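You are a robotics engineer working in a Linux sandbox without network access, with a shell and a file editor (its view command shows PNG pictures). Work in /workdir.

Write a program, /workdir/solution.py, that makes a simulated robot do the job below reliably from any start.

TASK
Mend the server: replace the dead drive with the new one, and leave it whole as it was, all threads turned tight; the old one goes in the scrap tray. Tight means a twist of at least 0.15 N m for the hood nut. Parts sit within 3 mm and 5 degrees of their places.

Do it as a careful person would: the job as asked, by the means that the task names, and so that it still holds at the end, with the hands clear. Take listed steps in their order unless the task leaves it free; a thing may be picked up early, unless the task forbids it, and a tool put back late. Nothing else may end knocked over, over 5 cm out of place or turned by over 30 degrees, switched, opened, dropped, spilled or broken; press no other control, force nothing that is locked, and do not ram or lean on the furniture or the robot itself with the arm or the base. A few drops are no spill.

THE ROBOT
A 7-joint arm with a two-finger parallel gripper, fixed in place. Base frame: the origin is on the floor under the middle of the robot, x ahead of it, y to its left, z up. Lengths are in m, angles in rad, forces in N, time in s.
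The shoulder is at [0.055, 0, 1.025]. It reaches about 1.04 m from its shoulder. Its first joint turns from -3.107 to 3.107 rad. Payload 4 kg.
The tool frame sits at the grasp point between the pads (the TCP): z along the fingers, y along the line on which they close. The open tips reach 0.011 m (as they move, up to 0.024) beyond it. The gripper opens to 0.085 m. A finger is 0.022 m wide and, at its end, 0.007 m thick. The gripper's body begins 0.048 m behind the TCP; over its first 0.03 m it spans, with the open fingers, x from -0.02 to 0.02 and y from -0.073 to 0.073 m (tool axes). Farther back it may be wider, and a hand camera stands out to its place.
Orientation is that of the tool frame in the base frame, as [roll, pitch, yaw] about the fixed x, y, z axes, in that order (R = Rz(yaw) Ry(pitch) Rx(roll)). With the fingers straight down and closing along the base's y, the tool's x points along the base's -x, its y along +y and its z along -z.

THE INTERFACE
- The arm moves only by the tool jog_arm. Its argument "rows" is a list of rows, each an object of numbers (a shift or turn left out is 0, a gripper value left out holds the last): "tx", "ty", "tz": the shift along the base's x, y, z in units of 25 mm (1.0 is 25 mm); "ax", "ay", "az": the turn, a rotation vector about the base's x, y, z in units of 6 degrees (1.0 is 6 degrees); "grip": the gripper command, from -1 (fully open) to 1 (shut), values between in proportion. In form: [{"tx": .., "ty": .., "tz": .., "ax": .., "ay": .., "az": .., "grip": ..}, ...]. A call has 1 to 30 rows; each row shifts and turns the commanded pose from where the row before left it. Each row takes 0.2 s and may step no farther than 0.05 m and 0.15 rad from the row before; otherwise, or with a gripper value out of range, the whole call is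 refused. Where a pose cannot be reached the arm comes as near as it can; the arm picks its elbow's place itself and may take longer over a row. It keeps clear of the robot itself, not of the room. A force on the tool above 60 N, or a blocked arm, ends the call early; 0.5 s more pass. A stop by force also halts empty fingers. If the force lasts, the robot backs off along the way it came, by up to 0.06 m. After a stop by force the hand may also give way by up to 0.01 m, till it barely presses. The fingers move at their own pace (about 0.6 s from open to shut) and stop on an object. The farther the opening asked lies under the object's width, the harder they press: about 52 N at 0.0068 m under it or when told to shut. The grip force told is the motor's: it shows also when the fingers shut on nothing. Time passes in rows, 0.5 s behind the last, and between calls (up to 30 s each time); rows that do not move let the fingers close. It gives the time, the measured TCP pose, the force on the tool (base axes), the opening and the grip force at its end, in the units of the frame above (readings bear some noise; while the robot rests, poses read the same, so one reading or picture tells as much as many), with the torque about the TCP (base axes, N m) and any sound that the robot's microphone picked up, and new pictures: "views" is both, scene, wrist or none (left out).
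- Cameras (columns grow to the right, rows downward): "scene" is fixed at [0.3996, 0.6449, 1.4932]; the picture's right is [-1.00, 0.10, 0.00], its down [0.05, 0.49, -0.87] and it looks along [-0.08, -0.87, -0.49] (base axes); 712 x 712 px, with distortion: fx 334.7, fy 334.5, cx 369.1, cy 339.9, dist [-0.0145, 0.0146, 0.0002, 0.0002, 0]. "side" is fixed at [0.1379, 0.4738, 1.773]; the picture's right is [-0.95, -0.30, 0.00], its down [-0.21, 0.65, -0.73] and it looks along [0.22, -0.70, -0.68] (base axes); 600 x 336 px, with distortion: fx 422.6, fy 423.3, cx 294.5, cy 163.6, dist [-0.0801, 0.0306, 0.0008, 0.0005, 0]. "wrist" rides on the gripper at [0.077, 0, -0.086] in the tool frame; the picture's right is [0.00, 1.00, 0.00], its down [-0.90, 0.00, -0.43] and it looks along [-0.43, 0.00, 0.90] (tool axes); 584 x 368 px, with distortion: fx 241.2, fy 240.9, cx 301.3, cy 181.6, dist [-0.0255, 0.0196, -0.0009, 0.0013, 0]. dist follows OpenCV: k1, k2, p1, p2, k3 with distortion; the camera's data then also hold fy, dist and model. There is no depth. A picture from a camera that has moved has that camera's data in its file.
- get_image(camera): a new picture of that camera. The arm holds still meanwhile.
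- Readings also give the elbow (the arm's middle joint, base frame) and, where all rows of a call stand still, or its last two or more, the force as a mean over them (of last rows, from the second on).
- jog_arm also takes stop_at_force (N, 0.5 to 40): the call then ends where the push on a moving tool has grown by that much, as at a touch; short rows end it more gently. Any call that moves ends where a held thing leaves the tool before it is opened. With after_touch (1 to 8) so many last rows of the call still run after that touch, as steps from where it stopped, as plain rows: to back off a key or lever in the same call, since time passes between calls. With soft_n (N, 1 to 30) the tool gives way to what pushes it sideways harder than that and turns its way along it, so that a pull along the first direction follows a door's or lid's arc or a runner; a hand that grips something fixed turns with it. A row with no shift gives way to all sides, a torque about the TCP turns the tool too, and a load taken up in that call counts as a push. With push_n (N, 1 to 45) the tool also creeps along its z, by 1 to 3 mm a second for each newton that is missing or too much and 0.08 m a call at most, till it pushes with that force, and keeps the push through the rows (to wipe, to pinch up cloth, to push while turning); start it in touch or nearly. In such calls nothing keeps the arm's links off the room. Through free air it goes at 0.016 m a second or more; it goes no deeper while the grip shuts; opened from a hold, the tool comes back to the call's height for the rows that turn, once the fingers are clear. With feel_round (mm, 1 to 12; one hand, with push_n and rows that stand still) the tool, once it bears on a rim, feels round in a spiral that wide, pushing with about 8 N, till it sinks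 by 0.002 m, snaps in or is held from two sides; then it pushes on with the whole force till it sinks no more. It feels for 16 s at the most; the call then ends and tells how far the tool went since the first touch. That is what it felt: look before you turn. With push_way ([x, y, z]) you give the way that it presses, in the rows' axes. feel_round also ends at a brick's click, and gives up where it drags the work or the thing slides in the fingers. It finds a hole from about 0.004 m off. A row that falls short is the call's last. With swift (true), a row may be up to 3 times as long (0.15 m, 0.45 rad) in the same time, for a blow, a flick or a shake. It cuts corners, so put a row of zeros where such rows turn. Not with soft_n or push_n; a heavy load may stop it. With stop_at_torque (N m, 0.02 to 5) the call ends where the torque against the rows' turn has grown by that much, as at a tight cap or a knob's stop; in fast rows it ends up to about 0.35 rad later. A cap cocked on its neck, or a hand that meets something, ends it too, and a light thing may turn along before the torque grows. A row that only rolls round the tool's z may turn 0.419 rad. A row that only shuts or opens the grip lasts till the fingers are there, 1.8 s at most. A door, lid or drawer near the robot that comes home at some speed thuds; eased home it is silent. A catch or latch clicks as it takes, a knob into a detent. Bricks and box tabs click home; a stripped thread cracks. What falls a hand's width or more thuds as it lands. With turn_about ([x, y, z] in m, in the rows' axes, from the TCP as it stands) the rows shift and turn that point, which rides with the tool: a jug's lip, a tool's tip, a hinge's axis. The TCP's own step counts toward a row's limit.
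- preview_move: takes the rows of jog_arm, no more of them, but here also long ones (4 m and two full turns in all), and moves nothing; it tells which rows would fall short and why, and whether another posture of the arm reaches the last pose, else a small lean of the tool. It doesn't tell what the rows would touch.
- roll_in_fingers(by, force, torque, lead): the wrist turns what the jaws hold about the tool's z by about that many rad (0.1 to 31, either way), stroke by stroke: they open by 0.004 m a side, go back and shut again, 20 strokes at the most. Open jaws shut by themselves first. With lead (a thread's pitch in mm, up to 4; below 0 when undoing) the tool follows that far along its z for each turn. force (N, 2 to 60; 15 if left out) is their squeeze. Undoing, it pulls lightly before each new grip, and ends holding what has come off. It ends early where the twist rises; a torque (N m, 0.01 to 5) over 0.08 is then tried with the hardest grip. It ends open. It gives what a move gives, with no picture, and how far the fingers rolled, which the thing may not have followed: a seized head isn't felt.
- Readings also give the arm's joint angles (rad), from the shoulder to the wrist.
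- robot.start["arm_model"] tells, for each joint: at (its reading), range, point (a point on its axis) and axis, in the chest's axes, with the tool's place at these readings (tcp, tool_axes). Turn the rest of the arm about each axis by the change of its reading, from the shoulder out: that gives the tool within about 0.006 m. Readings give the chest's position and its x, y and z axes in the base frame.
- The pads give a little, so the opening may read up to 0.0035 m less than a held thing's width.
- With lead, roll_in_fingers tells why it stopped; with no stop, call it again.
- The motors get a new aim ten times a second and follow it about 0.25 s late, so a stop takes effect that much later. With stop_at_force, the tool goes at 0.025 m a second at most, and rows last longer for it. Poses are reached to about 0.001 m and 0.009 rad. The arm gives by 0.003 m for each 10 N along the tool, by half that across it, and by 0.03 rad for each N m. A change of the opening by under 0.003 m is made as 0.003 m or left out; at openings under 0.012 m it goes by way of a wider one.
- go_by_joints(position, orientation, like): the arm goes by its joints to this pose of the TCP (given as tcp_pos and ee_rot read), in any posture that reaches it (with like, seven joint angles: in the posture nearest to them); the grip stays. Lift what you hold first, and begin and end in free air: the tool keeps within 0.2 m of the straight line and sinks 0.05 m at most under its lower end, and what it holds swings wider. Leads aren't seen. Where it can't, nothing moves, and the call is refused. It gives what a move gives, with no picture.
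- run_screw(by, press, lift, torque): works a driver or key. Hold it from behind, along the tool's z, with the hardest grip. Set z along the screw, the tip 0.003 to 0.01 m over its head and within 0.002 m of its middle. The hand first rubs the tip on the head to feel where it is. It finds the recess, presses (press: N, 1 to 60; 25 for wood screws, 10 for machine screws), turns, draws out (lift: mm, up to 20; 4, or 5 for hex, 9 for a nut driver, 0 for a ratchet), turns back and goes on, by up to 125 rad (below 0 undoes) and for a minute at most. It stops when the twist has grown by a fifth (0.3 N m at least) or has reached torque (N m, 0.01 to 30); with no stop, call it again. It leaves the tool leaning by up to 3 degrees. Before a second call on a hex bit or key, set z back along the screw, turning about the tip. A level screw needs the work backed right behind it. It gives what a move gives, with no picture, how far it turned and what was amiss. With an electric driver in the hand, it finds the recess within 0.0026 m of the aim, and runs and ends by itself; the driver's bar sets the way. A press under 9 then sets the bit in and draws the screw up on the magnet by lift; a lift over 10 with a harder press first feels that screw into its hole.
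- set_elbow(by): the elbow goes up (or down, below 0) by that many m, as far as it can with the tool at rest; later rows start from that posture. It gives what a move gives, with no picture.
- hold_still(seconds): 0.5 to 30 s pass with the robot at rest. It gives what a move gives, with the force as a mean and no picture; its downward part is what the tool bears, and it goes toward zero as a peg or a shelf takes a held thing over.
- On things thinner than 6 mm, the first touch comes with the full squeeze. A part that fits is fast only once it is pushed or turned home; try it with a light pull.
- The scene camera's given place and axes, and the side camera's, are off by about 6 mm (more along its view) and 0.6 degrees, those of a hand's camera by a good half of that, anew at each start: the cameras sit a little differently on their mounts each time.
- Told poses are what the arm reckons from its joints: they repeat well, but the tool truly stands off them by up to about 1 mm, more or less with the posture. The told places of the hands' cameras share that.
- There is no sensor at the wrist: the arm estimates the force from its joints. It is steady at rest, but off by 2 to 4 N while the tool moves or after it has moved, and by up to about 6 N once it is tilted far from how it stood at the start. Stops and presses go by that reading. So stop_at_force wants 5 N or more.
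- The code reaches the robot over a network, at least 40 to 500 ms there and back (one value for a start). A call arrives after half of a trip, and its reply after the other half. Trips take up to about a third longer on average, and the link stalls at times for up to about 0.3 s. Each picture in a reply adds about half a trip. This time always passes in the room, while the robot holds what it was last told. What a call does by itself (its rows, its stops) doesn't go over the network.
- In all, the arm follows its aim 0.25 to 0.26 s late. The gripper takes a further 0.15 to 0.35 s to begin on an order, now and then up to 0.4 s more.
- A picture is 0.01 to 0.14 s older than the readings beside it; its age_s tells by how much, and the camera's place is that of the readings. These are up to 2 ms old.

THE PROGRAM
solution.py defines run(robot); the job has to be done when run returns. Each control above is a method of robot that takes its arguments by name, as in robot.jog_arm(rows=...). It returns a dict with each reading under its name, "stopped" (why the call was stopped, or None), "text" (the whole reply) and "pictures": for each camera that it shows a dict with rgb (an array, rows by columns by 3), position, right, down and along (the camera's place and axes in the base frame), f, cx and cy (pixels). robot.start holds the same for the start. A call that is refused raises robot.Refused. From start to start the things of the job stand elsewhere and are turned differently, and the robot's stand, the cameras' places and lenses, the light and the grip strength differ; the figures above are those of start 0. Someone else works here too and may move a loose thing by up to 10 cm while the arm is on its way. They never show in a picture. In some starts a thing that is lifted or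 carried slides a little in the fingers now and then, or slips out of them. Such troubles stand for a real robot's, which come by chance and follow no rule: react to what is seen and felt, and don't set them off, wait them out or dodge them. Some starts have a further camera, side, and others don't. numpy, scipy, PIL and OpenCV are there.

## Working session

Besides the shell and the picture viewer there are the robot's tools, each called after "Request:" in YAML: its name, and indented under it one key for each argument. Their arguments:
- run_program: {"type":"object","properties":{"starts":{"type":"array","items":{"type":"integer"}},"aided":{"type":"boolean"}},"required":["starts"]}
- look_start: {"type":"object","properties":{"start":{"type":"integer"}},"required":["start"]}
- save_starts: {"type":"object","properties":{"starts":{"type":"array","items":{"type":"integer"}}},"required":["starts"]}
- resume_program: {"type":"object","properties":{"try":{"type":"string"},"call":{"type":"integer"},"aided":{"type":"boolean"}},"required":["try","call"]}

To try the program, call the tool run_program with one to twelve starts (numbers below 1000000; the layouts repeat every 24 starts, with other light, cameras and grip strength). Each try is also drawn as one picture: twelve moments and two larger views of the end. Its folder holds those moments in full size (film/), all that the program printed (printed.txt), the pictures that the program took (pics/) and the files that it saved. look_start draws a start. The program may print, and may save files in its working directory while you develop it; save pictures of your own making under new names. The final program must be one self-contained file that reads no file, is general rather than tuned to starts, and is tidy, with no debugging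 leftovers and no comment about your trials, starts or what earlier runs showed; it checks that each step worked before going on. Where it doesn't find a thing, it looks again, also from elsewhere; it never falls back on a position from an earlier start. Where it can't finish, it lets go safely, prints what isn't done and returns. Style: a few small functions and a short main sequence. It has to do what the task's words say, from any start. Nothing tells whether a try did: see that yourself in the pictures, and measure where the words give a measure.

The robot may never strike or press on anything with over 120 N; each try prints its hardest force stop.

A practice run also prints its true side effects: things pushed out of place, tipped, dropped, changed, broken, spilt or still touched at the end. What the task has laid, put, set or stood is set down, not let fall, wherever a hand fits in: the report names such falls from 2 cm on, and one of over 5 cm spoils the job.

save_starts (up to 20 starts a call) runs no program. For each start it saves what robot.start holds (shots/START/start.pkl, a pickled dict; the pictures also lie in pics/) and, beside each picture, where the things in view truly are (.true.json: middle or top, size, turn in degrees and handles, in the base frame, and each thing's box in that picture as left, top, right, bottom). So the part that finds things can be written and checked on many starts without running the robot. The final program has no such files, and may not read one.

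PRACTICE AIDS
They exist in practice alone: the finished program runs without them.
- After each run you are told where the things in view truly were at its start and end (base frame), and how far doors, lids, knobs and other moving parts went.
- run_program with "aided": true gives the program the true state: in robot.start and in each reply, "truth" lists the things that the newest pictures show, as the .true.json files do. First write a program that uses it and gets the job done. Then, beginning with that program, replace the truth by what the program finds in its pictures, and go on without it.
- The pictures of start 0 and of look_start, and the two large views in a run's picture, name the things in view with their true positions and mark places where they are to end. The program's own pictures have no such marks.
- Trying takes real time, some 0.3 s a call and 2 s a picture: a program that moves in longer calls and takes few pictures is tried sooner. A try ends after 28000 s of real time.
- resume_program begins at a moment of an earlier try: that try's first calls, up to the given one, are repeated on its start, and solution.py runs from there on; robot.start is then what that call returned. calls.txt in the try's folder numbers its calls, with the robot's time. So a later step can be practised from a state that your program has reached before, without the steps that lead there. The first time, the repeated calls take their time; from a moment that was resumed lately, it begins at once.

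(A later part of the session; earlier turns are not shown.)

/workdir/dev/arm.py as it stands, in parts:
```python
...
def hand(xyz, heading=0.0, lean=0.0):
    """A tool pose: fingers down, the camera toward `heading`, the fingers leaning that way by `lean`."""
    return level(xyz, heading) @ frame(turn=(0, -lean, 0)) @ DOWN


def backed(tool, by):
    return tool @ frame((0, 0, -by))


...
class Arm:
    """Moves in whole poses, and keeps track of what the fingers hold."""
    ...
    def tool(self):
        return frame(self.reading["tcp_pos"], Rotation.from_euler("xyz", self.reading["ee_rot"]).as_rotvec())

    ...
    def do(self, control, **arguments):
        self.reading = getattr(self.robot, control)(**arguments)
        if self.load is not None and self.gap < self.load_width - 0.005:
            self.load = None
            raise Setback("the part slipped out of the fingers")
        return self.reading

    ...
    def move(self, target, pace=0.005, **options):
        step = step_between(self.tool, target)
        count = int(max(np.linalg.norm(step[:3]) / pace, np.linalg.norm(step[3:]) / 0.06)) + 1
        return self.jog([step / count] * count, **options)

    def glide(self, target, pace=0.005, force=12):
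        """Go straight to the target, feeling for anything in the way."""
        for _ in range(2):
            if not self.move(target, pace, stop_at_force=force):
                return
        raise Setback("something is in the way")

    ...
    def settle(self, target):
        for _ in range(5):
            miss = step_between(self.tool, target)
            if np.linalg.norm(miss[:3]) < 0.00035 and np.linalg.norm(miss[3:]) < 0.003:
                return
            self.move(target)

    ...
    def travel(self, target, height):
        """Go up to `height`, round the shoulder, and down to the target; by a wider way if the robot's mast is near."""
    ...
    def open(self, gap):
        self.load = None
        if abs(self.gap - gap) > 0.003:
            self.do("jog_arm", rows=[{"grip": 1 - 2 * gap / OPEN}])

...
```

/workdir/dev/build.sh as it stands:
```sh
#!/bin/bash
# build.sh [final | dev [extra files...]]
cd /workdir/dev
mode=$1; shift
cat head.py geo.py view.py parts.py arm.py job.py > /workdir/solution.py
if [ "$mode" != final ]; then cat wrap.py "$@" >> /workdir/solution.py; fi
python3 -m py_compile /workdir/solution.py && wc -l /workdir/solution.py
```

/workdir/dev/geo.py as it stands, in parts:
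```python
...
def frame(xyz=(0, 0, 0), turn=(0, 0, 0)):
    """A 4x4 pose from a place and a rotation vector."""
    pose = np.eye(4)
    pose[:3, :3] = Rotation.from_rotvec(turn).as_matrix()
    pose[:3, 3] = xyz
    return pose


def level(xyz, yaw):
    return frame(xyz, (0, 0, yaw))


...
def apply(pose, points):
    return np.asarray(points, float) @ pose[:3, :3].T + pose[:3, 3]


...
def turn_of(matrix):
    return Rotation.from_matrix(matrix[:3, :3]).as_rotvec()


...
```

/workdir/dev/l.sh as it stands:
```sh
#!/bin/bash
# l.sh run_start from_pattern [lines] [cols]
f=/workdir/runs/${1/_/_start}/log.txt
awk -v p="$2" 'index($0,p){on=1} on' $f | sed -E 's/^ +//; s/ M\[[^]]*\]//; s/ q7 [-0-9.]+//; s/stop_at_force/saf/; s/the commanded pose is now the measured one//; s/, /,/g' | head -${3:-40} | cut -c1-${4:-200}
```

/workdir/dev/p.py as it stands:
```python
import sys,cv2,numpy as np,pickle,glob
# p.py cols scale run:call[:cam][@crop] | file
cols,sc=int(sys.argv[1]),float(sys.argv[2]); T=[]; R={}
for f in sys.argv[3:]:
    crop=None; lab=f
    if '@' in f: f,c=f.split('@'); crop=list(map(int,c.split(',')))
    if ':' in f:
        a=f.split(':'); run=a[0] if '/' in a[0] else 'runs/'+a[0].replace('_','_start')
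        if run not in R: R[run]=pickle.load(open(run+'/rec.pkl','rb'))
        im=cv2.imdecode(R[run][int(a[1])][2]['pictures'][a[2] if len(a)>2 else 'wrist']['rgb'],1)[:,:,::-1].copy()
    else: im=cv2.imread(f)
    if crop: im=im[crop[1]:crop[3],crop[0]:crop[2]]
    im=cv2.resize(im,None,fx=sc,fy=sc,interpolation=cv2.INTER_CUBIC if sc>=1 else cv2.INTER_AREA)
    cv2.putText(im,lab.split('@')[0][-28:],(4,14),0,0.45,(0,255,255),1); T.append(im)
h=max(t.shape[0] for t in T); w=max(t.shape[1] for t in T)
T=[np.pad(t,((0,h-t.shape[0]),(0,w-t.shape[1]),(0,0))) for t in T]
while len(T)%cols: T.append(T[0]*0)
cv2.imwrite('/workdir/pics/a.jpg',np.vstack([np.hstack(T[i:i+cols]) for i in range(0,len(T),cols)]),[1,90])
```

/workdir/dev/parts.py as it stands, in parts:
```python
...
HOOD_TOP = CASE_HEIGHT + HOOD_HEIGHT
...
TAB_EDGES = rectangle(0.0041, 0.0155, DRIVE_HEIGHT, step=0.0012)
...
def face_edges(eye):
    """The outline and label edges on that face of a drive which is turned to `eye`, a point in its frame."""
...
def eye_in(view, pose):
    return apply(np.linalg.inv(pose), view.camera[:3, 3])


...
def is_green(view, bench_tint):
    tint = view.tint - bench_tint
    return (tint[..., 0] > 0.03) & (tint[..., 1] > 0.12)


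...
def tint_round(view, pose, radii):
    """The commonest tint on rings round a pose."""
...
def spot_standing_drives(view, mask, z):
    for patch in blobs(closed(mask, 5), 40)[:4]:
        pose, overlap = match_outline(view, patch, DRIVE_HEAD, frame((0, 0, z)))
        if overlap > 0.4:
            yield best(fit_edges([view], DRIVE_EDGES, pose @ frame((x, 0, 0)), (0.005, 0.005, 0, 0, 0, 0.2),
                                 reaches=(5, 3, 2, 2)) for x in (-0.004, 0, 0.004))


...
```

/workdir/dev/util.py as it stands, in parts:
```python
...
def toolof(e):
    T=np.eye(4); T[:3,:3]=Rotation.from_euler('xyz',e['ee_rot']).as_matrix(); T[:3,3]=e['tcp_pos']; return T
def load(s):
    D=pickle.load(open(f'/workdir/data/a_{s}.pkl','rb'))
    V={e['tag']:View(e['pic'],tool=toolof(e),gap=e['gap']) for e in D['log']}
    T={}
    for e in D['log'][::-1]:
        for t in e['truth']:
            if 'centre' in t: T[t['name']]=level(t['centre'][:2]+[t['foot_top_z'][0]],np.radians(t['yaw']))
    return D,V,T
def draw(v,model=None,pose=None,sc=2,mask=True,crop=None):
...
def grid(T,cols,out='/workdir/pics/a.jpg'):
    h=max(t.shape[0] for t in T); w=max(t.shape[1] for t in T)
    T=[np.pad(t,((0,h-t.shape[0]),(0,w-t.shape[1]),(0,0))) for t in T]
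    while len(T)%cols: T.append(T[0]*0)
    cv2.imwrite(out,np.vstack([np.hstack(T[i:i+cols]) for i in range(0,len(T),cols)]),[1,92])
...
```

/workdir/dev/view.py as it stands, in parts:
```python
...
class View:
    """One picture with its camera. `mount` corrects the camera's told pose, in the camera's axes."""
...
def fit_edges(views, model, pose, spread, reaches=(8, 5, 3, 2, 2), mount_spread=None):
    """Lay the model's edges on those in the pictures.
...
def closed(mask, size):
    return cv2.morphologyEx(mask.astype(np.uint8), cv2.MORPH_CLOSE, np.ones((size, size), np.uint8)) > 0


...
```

```bash
cd /workdir; tail -12 runs/013_start0/log.txt | cut -c1-420;  grep -n "snap" runs/00*/log.txt runs/00*/printed.txt 2>/dev/null | cut -c1-500 | head; grep -rn "push_n" dev/e*.py | cut -c1-200; dev/l.sh 013_0 "> take_new_drive" 70 150 | grep -v "^#.*x1 " | head -50
```

```text
         TRUTH new drive [0.433, -0.478, 0.854] y-144.0 t2
      #359 t990 jog_arm x1  p[0.4332, -0.4776, 0.8898] F[5.5, -0.1, -4.7] M[0.37, -0.36, -0.43] gap 0.072 gf 51.5 q7 -1.477 
      #360 t991 jog_arm x1  p[0.4333, -0.4773, 0.8898] F[6.9, 0.8, -3.1] M[0.14, -0.43, -0.62] gap 0.072 gf 51.8 q7 -1.48 
      #361 t992 jog_arm x1  p[0.4331, -0.4776, 0.8898] F[7.5, 1.0, -1.8] M[0.23, -0.43, -0.55] gap 0.072 gf 51.6 q7 -1.478 
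      #362 t994 jog_arm x28 stop_at_force=6 p[0.4313, -0.4791, 0.8792] F[4.4, -1.9, -3.7] M[0.24, -0.24, -0.28] gap 0.072 gf 51.8 q7 -1.473 stopped in row 8: the force on the tool changed by as much as was asked; the commanded pose now lies on the row's line, as far along as the tool got
         TRUTH new drive [0.431, -0.479, 0.844] y-144.0 t1
      #363 t1000 jog_arm x23 stop_at_force=6 p[0.4314, -0.4797, 0.8469] F[1.6, -0.8, -2.6] M[0.26, -0.35, -0.13] gap 0.072 gf 51.9 q7 -1.475 stopped in row 22: the force on the tool changed by as much as was asked; the commanded pose now lies on the row's line, as far along as the tool got
         TRUTH new drive [0.431, -0.48, 0.811] y-144.0 t1
    < lower 0.0043
  #364 t1005 jog_arm x25 push_n=45 p[0.43, -0.4815, 0.8308] F[-6.4, 15.2, 49.4] M[-0.09, -0.61, -0.24] gap 0.072 gf 52.1 q7 -1.461 
     TRUTH new drive [0.432, -0.48, 0.81] y-144.0 t0
  ! fit_new_drive the new drive didn't snap in
runs/009_start0/printed.txt:13:112 jog_ views=wrist t: 607.5 p[0.4315,-0.4796,0.8454] r[3.14,0.002,0.628] F[-7.3,7.2,29.1] M[0.61,0.66,-0.07] gap 0.072 gf 51.3 heard: snap
> take_new_drive
> find new drive _ 0.0900 None
#290 t885 jog_arm x10  p[0.3615,-0.3737,1.1699] F[0.7,-1.4,-1.4] gap 0.0853 gf 0.1 
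#291 get_image camera=wrist 
#293 t889 jog_arm x12  p[0.2334,-0.56,0.9553] F[0.6,1.1,-1.3] gap 0.0853 gf 0.0 
#294 get_image camera=wrist 
best (<0.2465,-0.6013,0.7433 y44.8 t0.000>,1.0000)
< find <0.2465,-0.6013,0.7433 y44.8 t0.000>
> take <0.2465,-0.6013,0.7433 y-135.2 t0.000> [(84,6)] <0.0000,0.0000,0.0930 y0.0 t0.000> 0.0600 [(8,3)] 0.0720
> line_up <0.2465,-0.6013,0.7433 y-135.2 t0.000> [(84,6)] <0.0000,0.0000,0.0930 y0.0 t0.000> 0.0600
#296 t894 jog_arm x17  p[0.2469,-0.6012,0.9243] F[0.0,-2.5,-0.4] gap 0.0853 gf 0.0 
#297 t896 jog_arm x6 saf=12 p[0.2462,-0.6013,0.8955] F[0.6,-2.0,-0.2] gap 0.0853 gf 0.0 
#298 get_image camera=wrist 
fit (<0.2465,-0.6014,0.7433 y-134.9 t0.000>,0.8800) 
< line_up <0.2465,-0.6014,0.7433 y-134.9 t0.000>
#304 t906 jog_arm x21 saf=8 p[0.2467,-0.6014,0.8354] F[1.0,-0.2,-0.8] gap 0.0853 gf 0.1 
#310 t912 jog_arm grip=1.00  p[0.246,-0.6011,0.8368] F[-0.2,-2.0,-1.6] gap 0.072 gf 51.4 
TRUTH new drive [0.247,-0.601,0.802] y-135.0 t0
#311 t914 hold_still seconds=0.5 p[0.246,-0.6011,0.8368] F[0.0,-2.2,-1.8] gap 0.072 gf 51.7 
< take <0.2465,-0.6014,0.7433 y-134.9 t0.000>
> lift 0.0350
#312 t917 jog_arm x12 saf=15 p[0.2464,-0.6012,0.8718] F[-0.7,-1.7,-3.5] gap 0.072 gf 51.5 
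TRUTH new drive [0.247,-0.601,0.836] y-135.0 t0; spare drive tray [0.248,-0.601,0.752] y-135.0 t0
< take_new_drive True
> find_case
> find open case _ 0.1300 <0.4403,-0.4730,0.7393 y-144.3 t0.000> 0.6000
#314 t924 jog_arm x30  p[0.3671,-0.4987,1.0148] F[0.2,-2.6,-3.2] gap 0.072 gf 51.1 
TRUTH new drive [0.372,-0.505,0.981] y-80.0 t13
#315 t927 jog_arm x14  p[0.4135,-0.4404,1.0255] F[1.1,0.4,-4.4] gap 0.072 gf 51.7 
TRUTH new drive [0.422,-0.45,0.992] y-51.0 t20
#316 get_image camera=wrist 
TRUTH new drive [0.422,-0.449,0.992] y-51.0 t20
#318 t930 jog_arm x3  p[0.4125,-0.4033,1.0227] F[0.0,-1.1,-4.6] gap 0.072 gf 52.1 
TRUTH new drive [0.422,-0.413,0.99] y-49.0 t21
#319 get_image camera=wrist 
TRUTH new drive [0.421,-0.413,0.99] y-49.0 t21
best (<0.4405,-0.4728,0.7393 y-144.2 t0.000>,0.8500)
< find <0.4405,-0.4728,0.7393 y-144.2 t0.000>
TRUTH new drive [0.421,-0.413,0.989] y-49.0 t21
#321 t937 jog_arm x30  p[0.4284,-0.4675,0.9972] F[-0.3,1.0,-3.3] gap 0.072 gf 51.4 
TRUTH new drive [0.43,-0.469,0.962] y-129.0 t3
#322 t940 jog_arm x10  p[0.4302,-0.4798,0.9925] F[-0.5,-1.1,-2.5] gap 0.072 gf 51.3 
TRUTH new drive [0.431,-0.479,0.957] y-144.0 t0
> check_load [(266,6)]
#323 get_image camera=wrist 
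best (<0.4287,-0.4810,0.9946 y-144.1 t0.062>,0.5116)
< check_load True
> seat <0.4307,-0.4798,0.7513 y-144.2 t0.000> 0.1480 0.0060
> lower <0.4307,-0.4798,0.7513 y-144.2 t0.000> 0.1480
TRUTH new drive [0.43,-0.478,0.955] y-144.0 t3
```

```bash
cd /workdir; rm -f pics/a.jpg; n=$(grep -A1 "> check_load" runs/013_start9/log.txt | grep -o "#[0-9]*" | tr -d '#' | head -1); python3 dev/p.py 2 1.2 013_0:323 013_9:$n
```

```text
(no output)
```

View /workdir/pics/a.jpg

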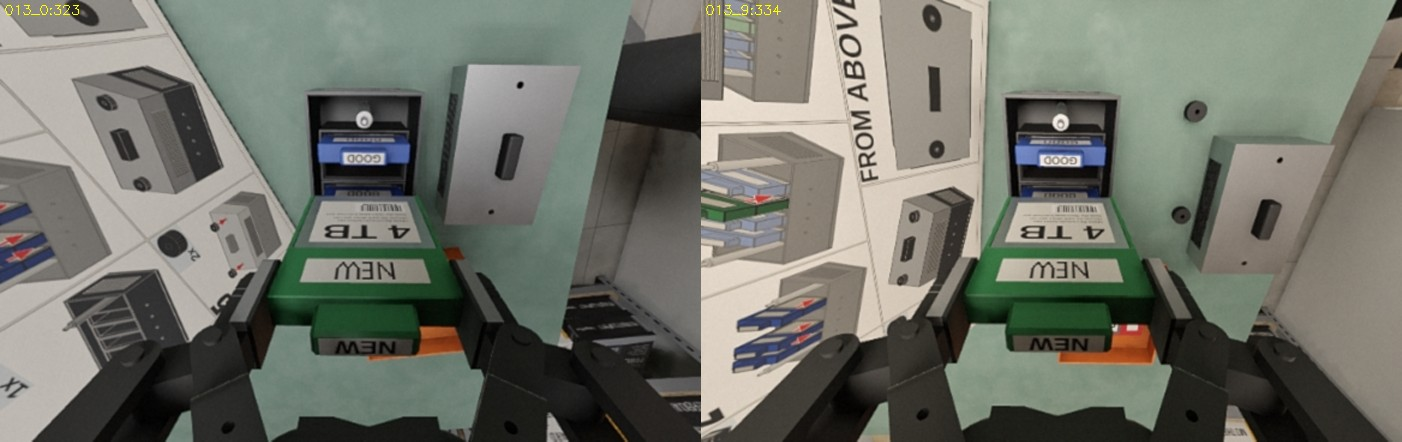

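```bash
cd /workdir; cut -c1-260 runs/009_start0/printed.txt | head -16; cat dev/e8.py | head -36; python3 - <<'E'
import pickle
for r,ns in (('013_start0',(363,364)),('013_start9',(342,343))):
    R=pickle.load(open(f'/workdir/runs/{r}/rec.pkl','rb'))
    for n in ns:
        print(r,n,[k for k in R[n][2]]); print([ (t['name'],t.get('foot_top_z')) for t in R[n][2]['truth'] if 'drive' in t['name']])
    print(R[n][2]['text'])
    print([ (i,l) for i,x in enumerate(R) for l in x[2]['text'].split('\n') if 'heard' in l])
E
```

```text
106 jog_ views=wrist t: 600.1 p[0.4317,-0.4794,0.8467] r[3.14,0.002,0.628] F[-3.5,1.1,12.8] M[0.67,0.28,-0.04] gap 0.072 gf 51.9
   T new drive [0.432, -0.48, 0.811] [0.015, 0.072, 0.115] -144.0 0 [0.753, 0.868]
107 jog_ views=wrist t: 601.3 p[0.4318,-0.4795,0.8467] r[-3.141,0.002,0.628] F[-4.0,2.0,15.6] M[0.71,0.33,-0.04] gap 0.072 gf 52.0
   T new drive [0.432, -0.48, 0.811] [0.015, 0.072, 0.115] -144.0 0 [0.753, 0.868]
108 jog_ views=wrist t: 602.5 p[0.4318,-0.4796,0.8466] r[-3.141,0.002,0.628] F[-4.6,2.8,18.3] M[0.74,0.38,-0.02] gap 0.072 gf 52.0
   T new drive [0.432, -0.48, 0.811] [0.015, 0.072, 0.115] -144.0 0 [0.753, 0.868]
109 jog_ views=wrist t: 603.8 p[0.4319,-0.4796,0.8466] r[-3.141,0.002,0.628] F[-6.2,5.1,23.5] M[0.74,0.48,-0.1] gap 0.072 gf 51.7
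   T new drive [0.432, -0.48, 0.811] [0.015, 0.072, 0.115] -144.0 0 [0.753, 0.868]
110 jog_ views=wrist t: 605.0 p[0.4319,-0.4796,0.8465] r[-3.141,0.003,0.628] F[-6.2,5.1,23.7] M[0.8,0.47,0.04] gap 0.072 gf 51.8
   T new drive [0.432, -0.48, 0.81] [0.015, 0.072, 0.115] -144.0 0 [0.753, 0.868]
111 jog_ views=wrist t: 606.3 p[0.4319,-0.4796,0.8464] r[3.14,0.002,0.628] F[-7.5,6.5,26.9] M[0.54,0.31,-0.05] gap 0.072 gf 51.7
   T new drive [0.432, -0.48, 0.81] [0.015, 0.072, 0.115] -144.0 0 [0.753, 0.868]
112 jog_ views=wrist t: 607.5 p[0.4315,-0.4796,0.8454] r[3.14,0.002,0.628] F[-7.3,7.2,29.1] M[0.61,0.66,-0.07] gap 0.072 gf 51.3 heard: snap
   T new drive [0.432, -0.48, 0.81] [0.015, 0.072, 0.115] -144.0 0 [0.752, 0.867]
113 jog_ t: 610.4 p[0.4315,-0.4796,0.8454] r[3.138,0.002,0.628] F[-1.1,-0.8,-0.2] M[0.16,0.36,-0.05] gap 0.072 gf 51.7
114 jog_ t: 611.8 p[0.4321,-0.4795,0.8446] r[3.14,0.002,0.628] F[-0.6,0.3,-1.2] M[0.11,-0.05,-0.09] gap 0.0853 gf 0.3
def run(robot):
    a=Arm(robot); log=[]
    def snap(tag):
        r=a.pic(); log.append(dict(tag=tag,pic=r['pictures']['wrist'],tcp_pos=a.last['tcp_pos'],ee_rot=a.last['ee_rot'],gap=a.last['finger_gap'],truth=r['truth'],q=a.last['joint angles']))
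        print(tag,a.last['joint angles'],a.last['stopped'])
    q=dict(verbose=False)
    c=thing(robot.start,'server case')[0]
    C=np.array(c['centre'][:2]+[0]); yaw=np.radians(c['yaw'])
    L=lambda x,y,z: C+Rz(yaw)@np.array([x,y,z])
    T=[t for t in thing(robot.start,'scrap tray') if 'top' in t][0]['top']
    def over(P,tag):
        az=np.arctan2(P[1],P[0]-0.055); rad=min(0.55,np.hypot(P[1],P[0]-0.055)-0.1)
        a.go([0.055+rad*np.cos(az),rad*np.sin(az),1.17],down(az-np.pi/2,0.35),**q); snap(tag)
    over(T,'over_tray'); over(C,'over_server')
    a.go(L(0,0,1.02),down(yaw),**q); snap('c0')
    a.go(L(0,0,1.0),down(yaw-np.pi/2),**q); snap('c1')
    a.go(L(0.01,0,0.93),down(yaw-np.pi/2),**q); snap('c2')
    a.go(L(0,-0.02,0.93),down(yaw),**q); snap('c3')
    a.go(L(-0.01,0,0.93),down(yaw+np.pi/2),**q); snap('c4')
    a.go(L(0,0,1.0),down(yaw+np.pi/2),**q); snap('c5')
    a.go(L(0,-0.01,0.93),down(yaw),**q)
    a.go(L(0.064,0,0.92),down(yaw),grip=0.036,**q); snap('nut')
    a.go(L(0.064,0,0.88),down(yaw),step=0.002,stop_at_force=6); snap('touch')
    a.go(a.p+[0,0,0.09],**q)
    c=thing(log[1],'new drive')[0]
    C=np.array(c['centre'][:2]+[0]); yaw=np.radians(c['yaw'])
    a.go(L(0,0,0.98),down(yaw+np.pi/2),grip=0.085,**q); snap('d0')
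    a.go(L(0,0,0.90),down(yaw+np.pi/2),**q); snap('d1')
    a.go(L(0,0,0.837),down(yaw+np.pi/2),step=0.005,stop_at_force=8); snap('d2')
    a.grip(0)
    a.go(L(0,0,0.98),down(yaw+np.pi/2),step=0.01,**q); snap('d3')
    a.go(L(0,0,0.85),down(yaw+np.pi/2),step=0.01,stop_at_force=8,**q)
    a.go(L(0,0,0.83),down(yaw+np.pi/2),step=0.002,stop_at_force=8)
    a.grip(0.085,**q)
    a.go(L(0,0,0.98),down(yaw+np.pi/2),**q)
    pickle.dump(dict(start=robot.start,log=log),open('log.pkl','wb'))
013_start0 363 ['stopped', 'text', 't', 'tcp_pos', 'ee_rot', 'ft_force', 'wrist_torque', 'finger_gap', 'grip_force', 'joint angles', 'elbow', "joints allow a turn about the tool's z of", 'chest position', 'chest axes', 'stopped in row 22', 'truth', 'pictures']
[('server drive', [0.752, 0.867]), ('server drive', [0.752, 0.867]), ('new drive', [0.754, 0.869]), ('spare drive tray', [0.74, 0.764])]
013_start0 364 ['stopped', 'text', 't', 'tcp_pos', 'ee_rot', 'ft_force', 'mean force', 'wrist_torque', 'finger_gap', 'grip_force', 'joint angles', 'elbow', "joints allow a turn about the tool's z of", 'chest position', 'chest axes', 'truth', 'pictures']
[('server drive', [0.752, 0.867]), ('server drive', [0.752, 0.867]), ('new drive', [0.752, 0.867]), ('spare drive tray', [0.74, 0.764])]
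t: 1005.3
tcp_pos: [0.43, -0.4815, 0.8308]
ee_rot: [-3.14, -0.065, -2.504]
ft_force: [-6.4, 15.2, 49.4]
mean force: [-1.68, 9.5, 35.48]
wrist_torque: [-0.09, -0.61, -0.24]
finger_gap: 0.072
grip_force: 52.1
joint angles: [-0.723, 0.916, 0.344, 1.159, -0.23, 1.107, -1.461]
elbow: [0.3071, -0.226, 1.2791]
joints allow a turn about the tool's z of: [1.92, -5.236]
chest position: [-0.0009, 0.0012, 1.025]
chest axes: [[1.0, 0.0, 0.001], [0.0, 1.0, -0.0013], [-0.001, 0.0013, 1.0]]
[(256, 'heard: pop')]
013_start9 342 ['stopped', 'text', 't', 'tcp_pos', 'ee_rot', 'ft_force', 'wrist_torque', 'finger_gap', 'grip_force', 'joint angles', 'elbow', "joints allow a turn about the tool's z of", 'chest position', 'chest axes', 'stopped in row 15', 'truth', 'pictures']
[('server drive', [0.752, 0.867]), ('server drive', [0.752, 0.867]), ('new drive', [0.753, 0.868]), ('dead drive', [0.744, 0.759]), ('spare drive tray', [0.74, 0.764])]
013_start9 343 ['stopped', 'text', 't', 'tcp_pos', 'ee_rot', 'ft_force', 'mean force', 'wrist_torque', 'finger_gap', 'grip_force', 'joint angles', 'elbow', "joints allow a turn about the tool's z of", 'chest position', 'chest axes', 'stops so far', 'stopped in row 13', 'truth', 'pictures']
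[('server drive', [0.752, 0.867]), ('server drive', [0.752, 0.867]), ('new drive', [0.752, 0.867]), ('dead drive', [0.744, 0.759]), ('spare drive tray', [0.74, 0.764])]
t: 953.6
tcp_pos: [0.2627, -0.5367, 0.8309]
ee_rot: [-3.136, 0.003, -3.133]
ft_force: [1.6, 3.1, 1.3]
mean force: [-2.34, 8.82, 29.68]
wrist_torque: [-0.12, 0.25, -0.1]
finger_gap: 0.0718
grip_force: 42.4
joint angles: [-0.89, 0.883, 0.627, 1.34, -0.541, 1.082, -1.541]
elbow: [0.261, -0.258, 1.2888]
joints allow a turn about the tool's z of: [1.745, -5.585]
chest position: [0.0, 0.0001, 1.0248]
chest axes: [[1.0, 0.0, 0.0], [0.0, 1.0, -0.0001], [0.0, 0.0001, 1.0]]
stops so far: 1, the hardest at 60 N
stopped in row 13: the force on the tool passed its limit at 60 N (the readings are from after the stop); the commanded pose is now the measured one
[(263, 'heard: pop')]
```

```bash
cd /workdir; cat >> dev/util.py <<'E'
import re
_R={}
def rec(run):
    if run not in _R: _R[run]=pickle.load(open(f"/workdir/runs/{run.replace('_','_start')}/rec.pkl",'rb'))
    return _R[run]
def mount_of(run):
    m=[l for l in open(f"/workdir/runs/{run.replace('_','_start')}/log.txt") if ' fit (' in l and l.rstrip().endswith(']')]
    if not m: return np.eye(4)
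    v=eval(m[-1][m[-1].rindex('['):]); return frame(v[:3],v[3:])
def recview(run,n,held=(),mount=None):
    R=rec(run); p=dict(R[n][2]['pictures']['wrist']); p['rgb']=cv2.imdecode(p['rgb'],1)
    e=next(x[2] for x in R[n::-1] if 'tcp_pos' in x[2])
    return View(p,mount_of(run) if mount is None else mount,toolof(e),e['finger_gap'],held)
def truth(run,n,name):
    return [t for t in rec(run)[n][2]['truth'] if t['name']==name and 'centre' in t]
E
cat > dev/t11.py <<'E'
exec(open('/workdir/dev/util.py').read())
DOWN=frame(turn=(np.pi,0,0))
T=[]
for run,n in (('013_0',323),('013_9',334)):
    v=recview(run,n); t=truth(run,n,'new drive')[0]; print(t, np.round(v.tool[:3,3],4), mount_of(run)[:3,3])
    pose=v.tool@DOWN@frame((0,0,-0.093))
    model=np.vstack([TAB_EDGES,face_edges(eye_in(v,pose))])
    T.append(draw(v,model,pose,3,crop=(180,140,420,320)))
    for z in (0,0.005):
      for tilt in (0,-0.08,0.08):
        load=np.linalg.inv(v.tool)@pose
        in_tool=np.hstack([apply(load,model[:,:3]),model[:,3:]@load[:3,:3].T])
        m,sh=fit_edges([v],in_tool,v.tool@frame((0,0,z),(0,tilt,0)),(0.004, 0.001, 0.004, 0.01, 0.08, 0.01))
        d=np.linalg.inv(v.tool)@m; print(z,tilt,np.round(d[:3,3]*1000,1),np.round(turn_of(d),3),round(sh,2))
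grid(T,2)
E
rm -f pics/a.jpg; python3 dev/t11.py
```

```text
{'name': 'new drive', 'centre': [0.431, -0.479, 0.957], 'size': [0.015, 0.072, 0.115], 'yaw': -144.0, 'tilt': 0, 'foot_top_z': [0.9, 1.015]} [ 0.4302 -0.4798  0.9925] [-0.0015 -0.0008 -0.0011]
0 0 [ 0.9  0.2 -0.4] [-0.007 -0.008  0.001] 0.0
0 -0.08 [ 1.5  0.5 -1.3] [ 0.013 -0.054  0.01 ] 0.51
0 0.08 [ 0.9  0.2 -0.4] [-0.007 -0.008  0.002] 0.0
0.005 0 [-3.1 -0.9  5.2] [-0.     0.011  0.001] 0.42
0.005 -0.08 [0.9 0.1 1.2] [ 0.013 -0.059  0.004] 0.42
0.005 0.08 [-9.6 -0.4 12.5] [-0.001  0.165  0.002] 0.08
{'name': 'new drive', 'centre': [0.261, -0.536, 0.957], 'size': [0.015, 0.072, 0.115], 'yaw': -179.0, 'tilt': 0, 'foot_top_z': [0.9, 1.015]} [ 0.261  -0.5359  0.9927] [ 0.0007 -0.0001 -0.0041]
0 0 [ 0.3 -0.1 -0.5] [ 0.003 -0.006  0.   ] 0.25
0 -0.08 [ 0.9  0.  -1.5] [ 0.022 -0.052  0.006] 0.5
0 0.08 [ 0.3 -0.2 -0.5] [ 0.003 -0.005 -0.   ] 0.0
0.005 0 [-1.6 -0.7  4.9] [-0.01   0.035 -0.002] 0.33
0.005 -0.08 [-4.1 -0.2  8.4] [ 0.001 -0.043 -0.001] 0.0
0.005 0.08 [-2.3 -0.1  6.4] [-0.003  0.069  0.001] 0.0
```

View /workdir/pics/a.jpg

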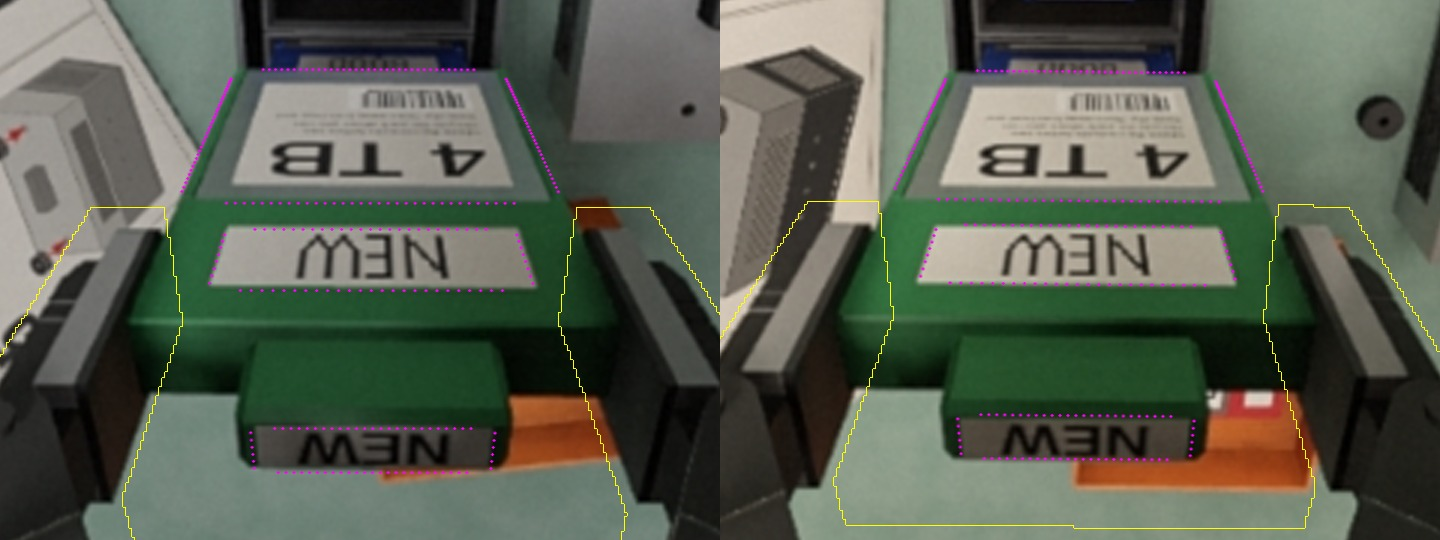

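```bash
cd /workdir; dev/l.sh 013_7 "> carry_server" 60 170 | grep -v "^#.*x1 " ; echo; tail -12 runs/013_start14/log.txt | cut -c1-300; echo; dev/l.sh 013_17 "> take_new_drive" 30 150
```

```text
> carry_server <0.3600,-0.5650,0.7406 y-123.9 t0.000>
#62 t87 jog_arm grip=-0.46  p[0.047,-0.4794,1.1705] F[1.4,-2.0,-0.5] gap 0.0621 gf 0.1 
> take <0.4079,-0.6037,0.7406 y-123.9 t0.000> [(172,6)] <0.0000,0.0000,0.1578 y90.0 t0.050> 0.0350 [(8,3)] 0.0440
> line_up <0.4079,-0.6037,0.7406 y-123.9 t0.000> [(172,6)] <0.0000,0.0000,0.1578 y90.0 t0.050> 0.0350
#64 t91 jog_arm x18  p[0.4067,-0.6031,0.9333] F[-0.5,-1.0,0.4] gap 0.0621 gf 0.0 
#65 get_image camera=wrist 
fit (<0.4075,-0.6038,0.7406 y-123.9 t0.000>,0.8594) 
< line_up <0.4075,-0.6038,0.7406 y-123.9 t0.000>
#71 t98 jog_arm x12 saf=8 p[0.4085,-0.604,0.8977] F[0.0,-1.3,-1.1] gap 0.0621 gf 0.1 
#77 t105 jog_arm grip=1.00  p[0.4071,-0.6041,0.899] F[-1.3,0.0,-0.1] gap 0.0442 gf 48.5 
#78 t106 hold_still seconds=0.5 p[0.4071,-0.6041,0.899] F[-1.3,0.2,-0.2] gap 0.0442 gf 48.7 
< take <0.4075,-0.6038,0.7406 y-123.9 t0.000>
> lift 0.0120 40
#79 t107 jog_arm x5 saf=40 p[0.4072,-0.6041,0.899] F[0.3,-1.8,-12.8] gap 0.0442 gf 48.6 
#80 t111 jog_arm x13 saf=12 p[0.3603,-0.5685,0.9077] F[3.2,-7.8,-11.2] gap 0.0442 gf 48.4 
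TRUTH server case [0.379,-0.583,0.822] y-125.0 t20; server hood [0.366,-0.574,0.865] y-125.0 t20; hood nut1 [0.397,-0.517,0.886] y-125.0 t20; hood nut2 [0.324,-0.622,0.88
#81 t113 jog_arm x7  p[0.3606,-0.5687,0.9077] F[2.5,-4.4,4.4] gap 0.0442 gf 49.0 
TRUTH server hood [0.367,-0.574,0.865] y-125.0 t20; hood nut1 [0.397,-0.518,0.886] y-125.0 t20; hood nut2 [0.324,-0.623,0.886] y-125.0 t20
> let_go 0.0620
#82 t114 jog_arm grip=-0.46  p[0.3606,-0.5689,0.908] F[-0.4,-1.2,-0.3] gap 0.0624 gf 0.0 
TRUTH server case [0.401,-0.598,0.811] y-125.0 t0; server hood [0.401,-0.598,0.856] y-125.0 t0; hood nut1 [0.438,-0.546,0.878] y-125.0 t0; hood nut2 [0.365,-0.651,0.878] 
#83 t116 jog_arm x5  p[0.3566,-0.563,0.9389] F[0.3,-1.0,-0.8] gap 0.0624 gf 0.0 
< let_go <0.3622,-0.5705,0.7493 y-124.4 t0.015>
> find_server
> find server _ 0.1300 <0.3600,-0.5650,0.7406 y-123.9 t0.000>
#84 t117 jog_arm grip=-1.00  p[0.3571,-0.5637,0.9391] F[-0.4,-0.5,-0.5] gap 0.0851 gf 0.1 
#86 t120 jog_arm x10  p[0.3399,-0.5277,0.9576] F[-0.3,-1.0,0.4] gap 0.0851 gf 0.0 
#87 get_image camera=wrist 
#89 t121 jog_arm x2  p[0.3821,-0.561,0.9566] F[0.0,-1.8,0.3] gap 0.0851 gf 0.0 
#90 get_image camera=wrist 
best (<0.4031,-0.5971,0.8236 y55.2 t0.000>,0.9697)
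< find <0.4031,-0.5971,0.8236 y55.2 t0.000>
! bring_server_near the server is still out of reach

  > find_server
    > find server _ 0.1300 <0.4107,0.5278,0.7402 y0.1 t0.000>
      #156 t412 jog_arm grip=-1.00  p[0.3495, 0.3951, 0.8081] F[0.2, -1.3, -0.3] M[0.24, -0.07, -0.04] gap 0.0851 gf 0.0 q7 1.199 
      #158 t418 jog_arm x27  p[0.3871, 0.4915, 0.9568] F[1.6, 0.2, 0.6] M[-0.16, 0.25, 0.11] gap 0.0851 gf 0.0 q7 -0.079 
      #159 get_image camera=wrist 
    < find <0.4102,0.5276,0.8232 y-180.0 t0.000>
  > map_bench
    #161 t421 jog_arm x9  p[0.3253, 0.4002, 1.1712] F[0.5, 1.4, -0.8] M[-0.16, 0.0, 0.12] gap 0.0851 gf 0.1 q7 -0.024 
    #162 get_image camera=wrist 
    #164 t423 jog_arm x10  p[0.1211, 0.4757, 1.1704] F[0.6, 0.4, 1.1] M[-0.2, 0.22, -0.09] gap 0.0851 gf 0.0 q7 -0.086 stopped in row 9: the arm was blocked (arm near the robot's body); the commanded pose is now the measured one
    ! map_bench the arm was stopped on its way
  ! take_nut_off the arm was stopped on its way

> take_new_drive
> find new drive _ 0.0900 None
#293 t805 jog_arm x10  p[0.1866,-0.4636,1.1701] F[-2.0,0.6,0.8] gap 0.0853 gf 0.1 
#294 get_image camera=wrist 
#296 t808 jog_arm x11  p[0.0054,-0.4571,0.9561] F[-0.6,0.9,-0.2] gap 0.0853 gf 0.1 
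#297 get_image camera=wrist 
best (<0.0039,-0.4869,0.7441 y0.5 t0.000>,0.3824)
#299 t812 jog_arm x18  p[0.4106,-0.3295,1.1703] F[-1.8,-0.4,0.5] gap 0.0853 gf 0.0 
#300 get_image camera=wrist 
#302 t817 jog_arm x18  p[0.0057,-0.4586,0.9568] F[-1.9,0.5,0.3] gap 0.0853 gf 0.0 
#303 get_image camera=wrist 
best (<0.0012,-0.4823,0.7441 y174.5 t0.000>,0.5000)
#305 t819 jog_arm x9  p[-0.0746,-0.4607,1.1711] F[-1.6,0.8,-0.1] gap 0.0853 gf 0.1 
#306 get_image camera=wrist 
#308 t822 jog_arm x9  p[0.0054,-0.4575,0.9552] F[-0.5,0.1,-1.7] gap 0.0853 gf 0.2 
#309 get_image camera=wrist 
best (<0.0018,-0.4825,0.7441 y-8.4 t0.000>,0.5000)
! find the new drive is not to be seen
! take_new_drive the new drive is not to be seen
! fit_new_drive the new drive is not to be seen
```

```bash
cd /workdir; cat > dev/t12.py <<'E'
exec(open('/workdir/dev/util.py').read())
print(rec('013_7')[79][1], rec('013_7')[79][2]['text'])
T=[]
for run,n in (('013_17',294),('013_17',297)):
    v=recview(run,n); tint=tint_round(v,frame((0.0,-0.5,0.74)),(0.12,0.15,0.2))
    m=is_green(v,tint); im=draw(v,sc=2); T.append(im)
    T.append(cv2.resize(np.dstack([closed(m,5).astype(np.uint8)*255]*3),None,fx=2,fy=2))
    print(tint,[ (np.round(p[:3,3],4),s) for p,s in spot_standing_drives(v,m,0.744)])
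grid([t[100:600,300:900] for t in T],2)
E
rm -f pics/a.jpg; python3 dev/t12.py
```

```text
{'rows': [{'tx': 0.0, 'ty': 0.0, 'tz': 0.09600000000000007, 'ax': 0.0, 'ay': 0.0, 'az': 0.0}, {'tx': 0.0, 'ty': 0.0, 'tz': 0.09600000000000007, 'ax': 0.0, 'ay': 0.0, 'az': 0.0}, {'tx': 0.0, 'ty': 0.0, 'tz': 0.09600000000000007, 'ax': 0.0, 'ay': 0.0, 'az': 0.0}, {'tx': 0.0, 'ty': 0.0, 'tz': 0.09600000000000007, 'ax': 0.0, 'ay': 0.0, 'az': 0.0}, {'tx': 0.0, 'ty': 0.0, 'tz': 0.09600000000000007, 'ax': 0.0, 'ay': 0.0, 'az': 0.0}], 'stop_at_force': 40} t: 107.4
tcp_pos: [0.4072, -0.6041, 0.899]
ee_rot: [3.141, -0.047, -0.588]
ft_force: [0.3, -1.8, -12.8]
wrist_torque: [-0.26, -0.17, 0.01]
finger_gap: 0.0442
grip_force: 48.6
joint angles: [-0.965, 1.077, 0.391, 0.565, -0.368, 1.496, 0.583]
elbow: [0.2668, -0.3088, 1.2221]
joints allow a turn about the tool's z of: [3.665, -2.618]
chest position: [0.0001, -0.0004, 1.0249]
chest axes: [[1.0, 0.0, -0.0002], [0.0, 1.0, 0.0003], [0.0002, -0.0003, 1.0]]
[0.11946379 0.07947058] [(array([ 0.001 , -0.4999,  0.744 ]), np.float64(0.86))]
[0.12853289 0.08608801] [(array([ 0.004 , -0.4869,  0.744 ]), np.float64(0.3235294117647059))]
```

View /workdir/pics/a.jpg

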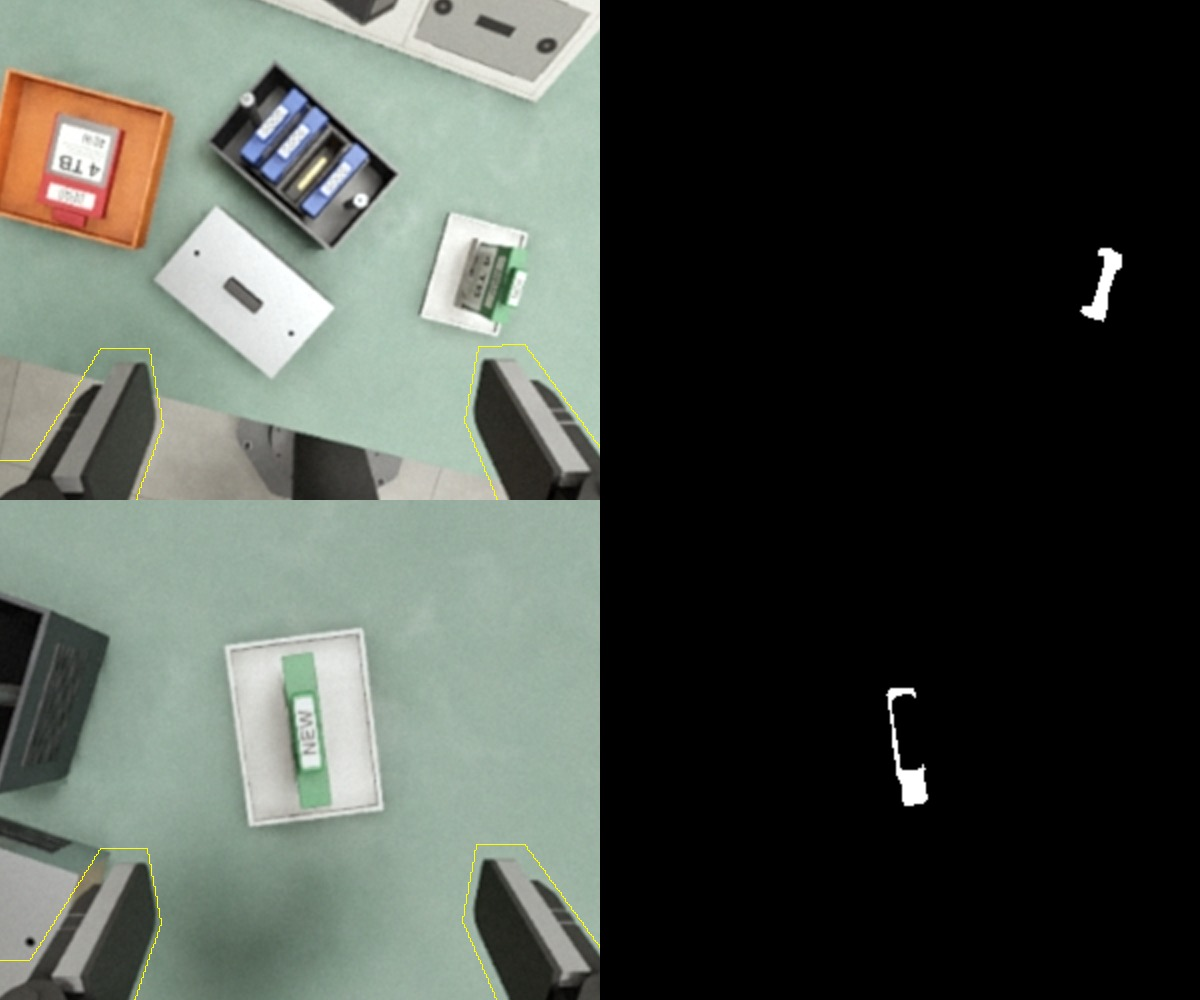

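```bash
cd /workdir; cat > dev/e10.py <<'E'

def MAIN(robot):
    def show(tag, r):
        t = [x for x in r["truth"] if x["name"] == "server case"]
        print(tag, r["t"], r["tcp_pos"], r["ee_rot"], r["ft_force"], r["stopped"], t and (t[0]["centre"], t[0]["tilt"]))
    show("s", robot.start)
    show("up12", robot.jog_arm(rows=[{"tz": 0.096}] * 5))
    for _ in range(2): show("hold", robot.hold_still(seconds=1.0))
    show("up5", robot.jog_arm(rows=[{"tz": 0.1}] * 2))
    show("hold", robot.hold_still(seconds=1.0))
    show("up5", robot.jog_arm(rows=[{"tz": 0.1}] * 2))
    show("hold", robot.hold_still(seconds=1.0))
    show("side", robot.jog_arm(rows=[{"tx": -0.048/0.025/20, "ty": 0.039/0.025/20}] * 20, stop_at_force=12))
    show("hold", robot.hold_still(seconds=1.0))
    for _ in range(6): show("down", robot.jog_arm(rows=[{"tz": -0.08}] * 2))
E
dev/build.sh dev e10.py
```

```text
1284 /workdir/solution.py
```

Request:
resume_program:
  try: "013_start7"
  call: 78
  aided: true

```text
start 7: the program ran to its end; ended at 128 s after 15 calls; force stops 0; side effects: array hood is still touched; picture: runs/014_start7/film.png
truly, at the start (base frame, m): server case middle [0.406, -0.604, 0.811], turned -124.0 degrees; server hood middle [0.406, -0.604, 0.856], turned -124.0 degrees; new drive middle [0.212, -0.707, 0.801], turned -135.0 degrees; hood nut middle [0.442, -0.551, 0.878], turned -124.0 degrees; hood nut middle [0.37, -0.658, 0.878], turned -124.0 degrees; scrap tray top [0.537, -0.396, 0.744], turned -135.0 degrees; scrap tray middle [0.537, -0.396, 0.757], turned -135.0 degrees
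truly, at the end (base frame, m): server case middle [0.37, -0.573, 0.816], turned -124.0 degrees; server hood middle [0.365, -0.57, 0.861], turned -124.0 degrees; new drive middle [0.212, -0.707, 0.801], turned -135.0 degrees; hood nut middle [0.399, -0.515, 0.883], turned -124.0 degrees; hood nut middle [0.328, -0.622, 0.883], turned -124.0 degrees; scrap tray top [0.537, -0.396, 0.744], turned -135.0 degrees; spare drive tray middle [0.212, -0.707, 0.752], turned -135.0 degrees; scrap tray middle [0.537, -0.396, 0.757], turned -135.0 degrees; server leaflet middle [0.544, -0.82, 0.873], turned -129.0 degrees
s 105.8 [0.4072, -0.6039, 0.899] [3.141, -0.051, -0.588] [-1.3, 0.2, -0.2] None ([0.406, -0.604, 0.811], 0)
up12 107.4 [0.4073, -0.6039, 0.899] [-3.141, -0.047, -0.588] [0.1, -1.7, -12.3] None ([0.406, -0.604, 0.811], 0)
hold 109.0 [0.4073, -0.6039, 0.899] [-3.142, -0.045, -0.588] [0.9, -2.2, -13.0] None ([0.406, -0.604, 0.811], 0)
hold 110.7 [0.4073, -0.6039, 0.899] [-3.142, -0.045, -0.588] [0.7, -1.7, -12.0] None ([0.406, -0.604, 0.811], 0)
up5 111.7 [0.4073, -0.6039, 0.8991] [3.141, -0.042, -0.588] [1.7, -3.5, -13.0] None ([0.406, -0.604, 0.811], 0)
hold 113.3 [0.4073, -0.6039, 0.8991] [-3.14, -0.042, -0.588] [1.5, -3.0, -11.6] None ([0.406, -0.604, 0.811], 0)
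up5 114.3 [0.4067, -0.6035, 0.8994] [-3.14, -0.037, -0.588] [2.1, -4.4, -13.0] None ([0.406, -0.604, 0.811], 0)
hold 116.0 [0.4066, -0.6036, 0.8994] [-3.138, -0.033, -0.588] [2.1, -3.9, -11.6] None ([0.406, -0.604, 0.811], 0)
side 120.6 [0.359, -0.5643, 0.9055] [-3.137, -0.035, -0.586] [3.1, -1.7, -17.4] None ([0.367, -0.571, 0.817], 9)
hold 122.2 [0.3592, -0.5644, 0.9054] [-3.136, -0.031, -0.583] [3.9, -1.1, -15.5] None ([0.367, -0.571, 0.817], 9)
down 123.2 [0.3594, -0.5646, 0.9054] [-3.138, -0.035, -0.585] [3.7, -1.3, -16.1] None ([0.367, -0.571, 0.817], 9)
down 124.3 [0.3598, -0.5647, 0.9053] [-3.138, -0.04, -0.585] [3.6, -0.6, -15.8] None ([0.367, -0.571, 0.817], 9)
down 125.3 [0.3612, -0.5655, 0.9049] [-3.138, -0.045, -0.587] [5.0, -0.2, -10.5] None ([0.368, -0.571, 0.817], 8)
down 126.3 [0.3621, -0.5663, 0.905] [-3.138, -0.049, -0.586] [5.7, -0.1, -6.0] None ([0.369, -0.572, 0.816], 7)
down 127.3 [0.3631, -0.5669, 0.9047] [-3.14, -0.054, -0.586] [6.1, -0.9, -1.1] None ([0.369, -0.572, 0.816], 7)
down 128.4 [0.364, -0.5675, 0.9043] [-3.142, -0.059, -0.587] [6.6, -0.8, 3.0] None ([0.37, -0.573, 0.816], 7)
```

```bash
cd /workdir; cat > dev/e11.py <<'E'

def MAIN(robot):
    arm = Arm(robot)
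    def show(tag):
        r = arm.reading
        t = [x for x in r["truth"] if x["name"] == "server case"]
        print(tag, r["tcp_pos"], r["ft_force"], r["wrist_torque"], r["joint angles"][1:4:2], r["stopped"], t and (t[0]["centre"], t[0]["tilt"]))
    arm.open(0.062)
    arm.move(backed(arm.tool, 0.04))
    server = level((0.4075, -0.6038, 0.7406), np.radians(-123.9))
    for lean in (0.5, 0.9):
        grip = server @ hand((0, 0, HOOD_TOP + 0.0255 * np.cos(lean) + 0.012 * np.sin(lean)), np.pi / 2, lean)
        arm.travel(backed(grip, 0.03), 0.93)
        arm.glide(grip, 0.003, 8)
        arm.settle(grip)
        arm.do("jog_arm", rows=[{"grip": 1.0}]); arm.do("hold_still", seconds=0.5)
        show(f"lean {lean} gap {arm.gap}")
        for _ in range(4):
            arm.do("jog_arm", rows=[{"tz": 0.1}] * 2 + [{}] * 3); show("up5")
        arm.do("jog_arm", rows=[{"tz": -0.1}] * 8 + [{}] * 3); show("down")
        arm.open(0.062)
        arm.move(backed(arm.tool, 0.04))
E
dev/build.sh dev e11.py
```

```text
1291 /workdir/solution.py
```

Request:
resume_program:
  try: "013_start7"
  call: 78
  aided: true

```text
start 7: the program ran to its end; ended at 106 s after 0 calls; force stops 0; side effects: array hood is still touched; picture: runs/015_start7/film.png
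truly, at the start (base frame, m): server case middle [0.406, -0.604, 0.811], turned -124.0 degrees; server hood middle [0.406, -0.604, 0.856], turned -124.0 degrees; new drive middle [0.212, -0.707, 0.801], turned -135.0 degrees; hood nut middle [0.442, -0.551, 0.878], turned -124.0 degrees; hood nut middle [0.37, -0.658, 0.878], turned -124.0 degrees; scrap tray top [0.537, -0.396, 0.744], turned -135.0 degrees; scrap tray middle [0.537, -0.396, 0.757], turned -135.0 degrees
truly, at the end (base frame, m): server case middle [0.406, -0.604, 0.811], turned -124.0 degrees; server hood middle [0.406, -0.604, 0.856], turned -124.0 degrees; new drive middle [0.212, -0.707, 0.801], turned -135.0 degrees; hood nut middle [0.442, -0.551, 0.878], turned -124.0 degrees; hood nut middle [0.37, -0.658, 0.878], turned -124.0 degrees; scrap tray top [0.537, -0.396, 0.744], turned -135.0 degrees; server leaflet middle [0.544, -0.82, 0.873], turned -129.0 degrees; spare drive tray middle [0.212, -0.707, 0.752], turned -135.0 degrees; scrap tray middle [0.537, -0.396, 0.757], turned -135.0 degrees
Traceback (most recent call last):
  File "solution.py", line 1262, in run
    globals().get("MAIN", _run)(proxy)
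    ~~~~~~~~~~~~~~~~~~~~~~~~~~~^^^^^^^
  File "solution.py", line 1272, in MAIN
    arm = Arm(robot)
  File "solution.py", line 436, in __init__
    self.eye = apply(np.linalg.inv(self.tool), robot.start["pictures"]["wrist"]["position"])
                                               ~~~~~~~~~~~~~~~~~~~~~~~^^^^^^^^^
KeyError: 'wrist'
```

```bash
cd /workdir; sed -i 's/^    arm = Arm(robot)$/    arm = Arm(robot); arm.do("hold_still", seconds=0.5)/' dev/e11.py; echo 'REPLAY = ("/workdir/runs/013_start7", 0)' >> dev/e11.py; dev/build.sh dev e11.py
```

```text
1292 /workdir/solution.py
```

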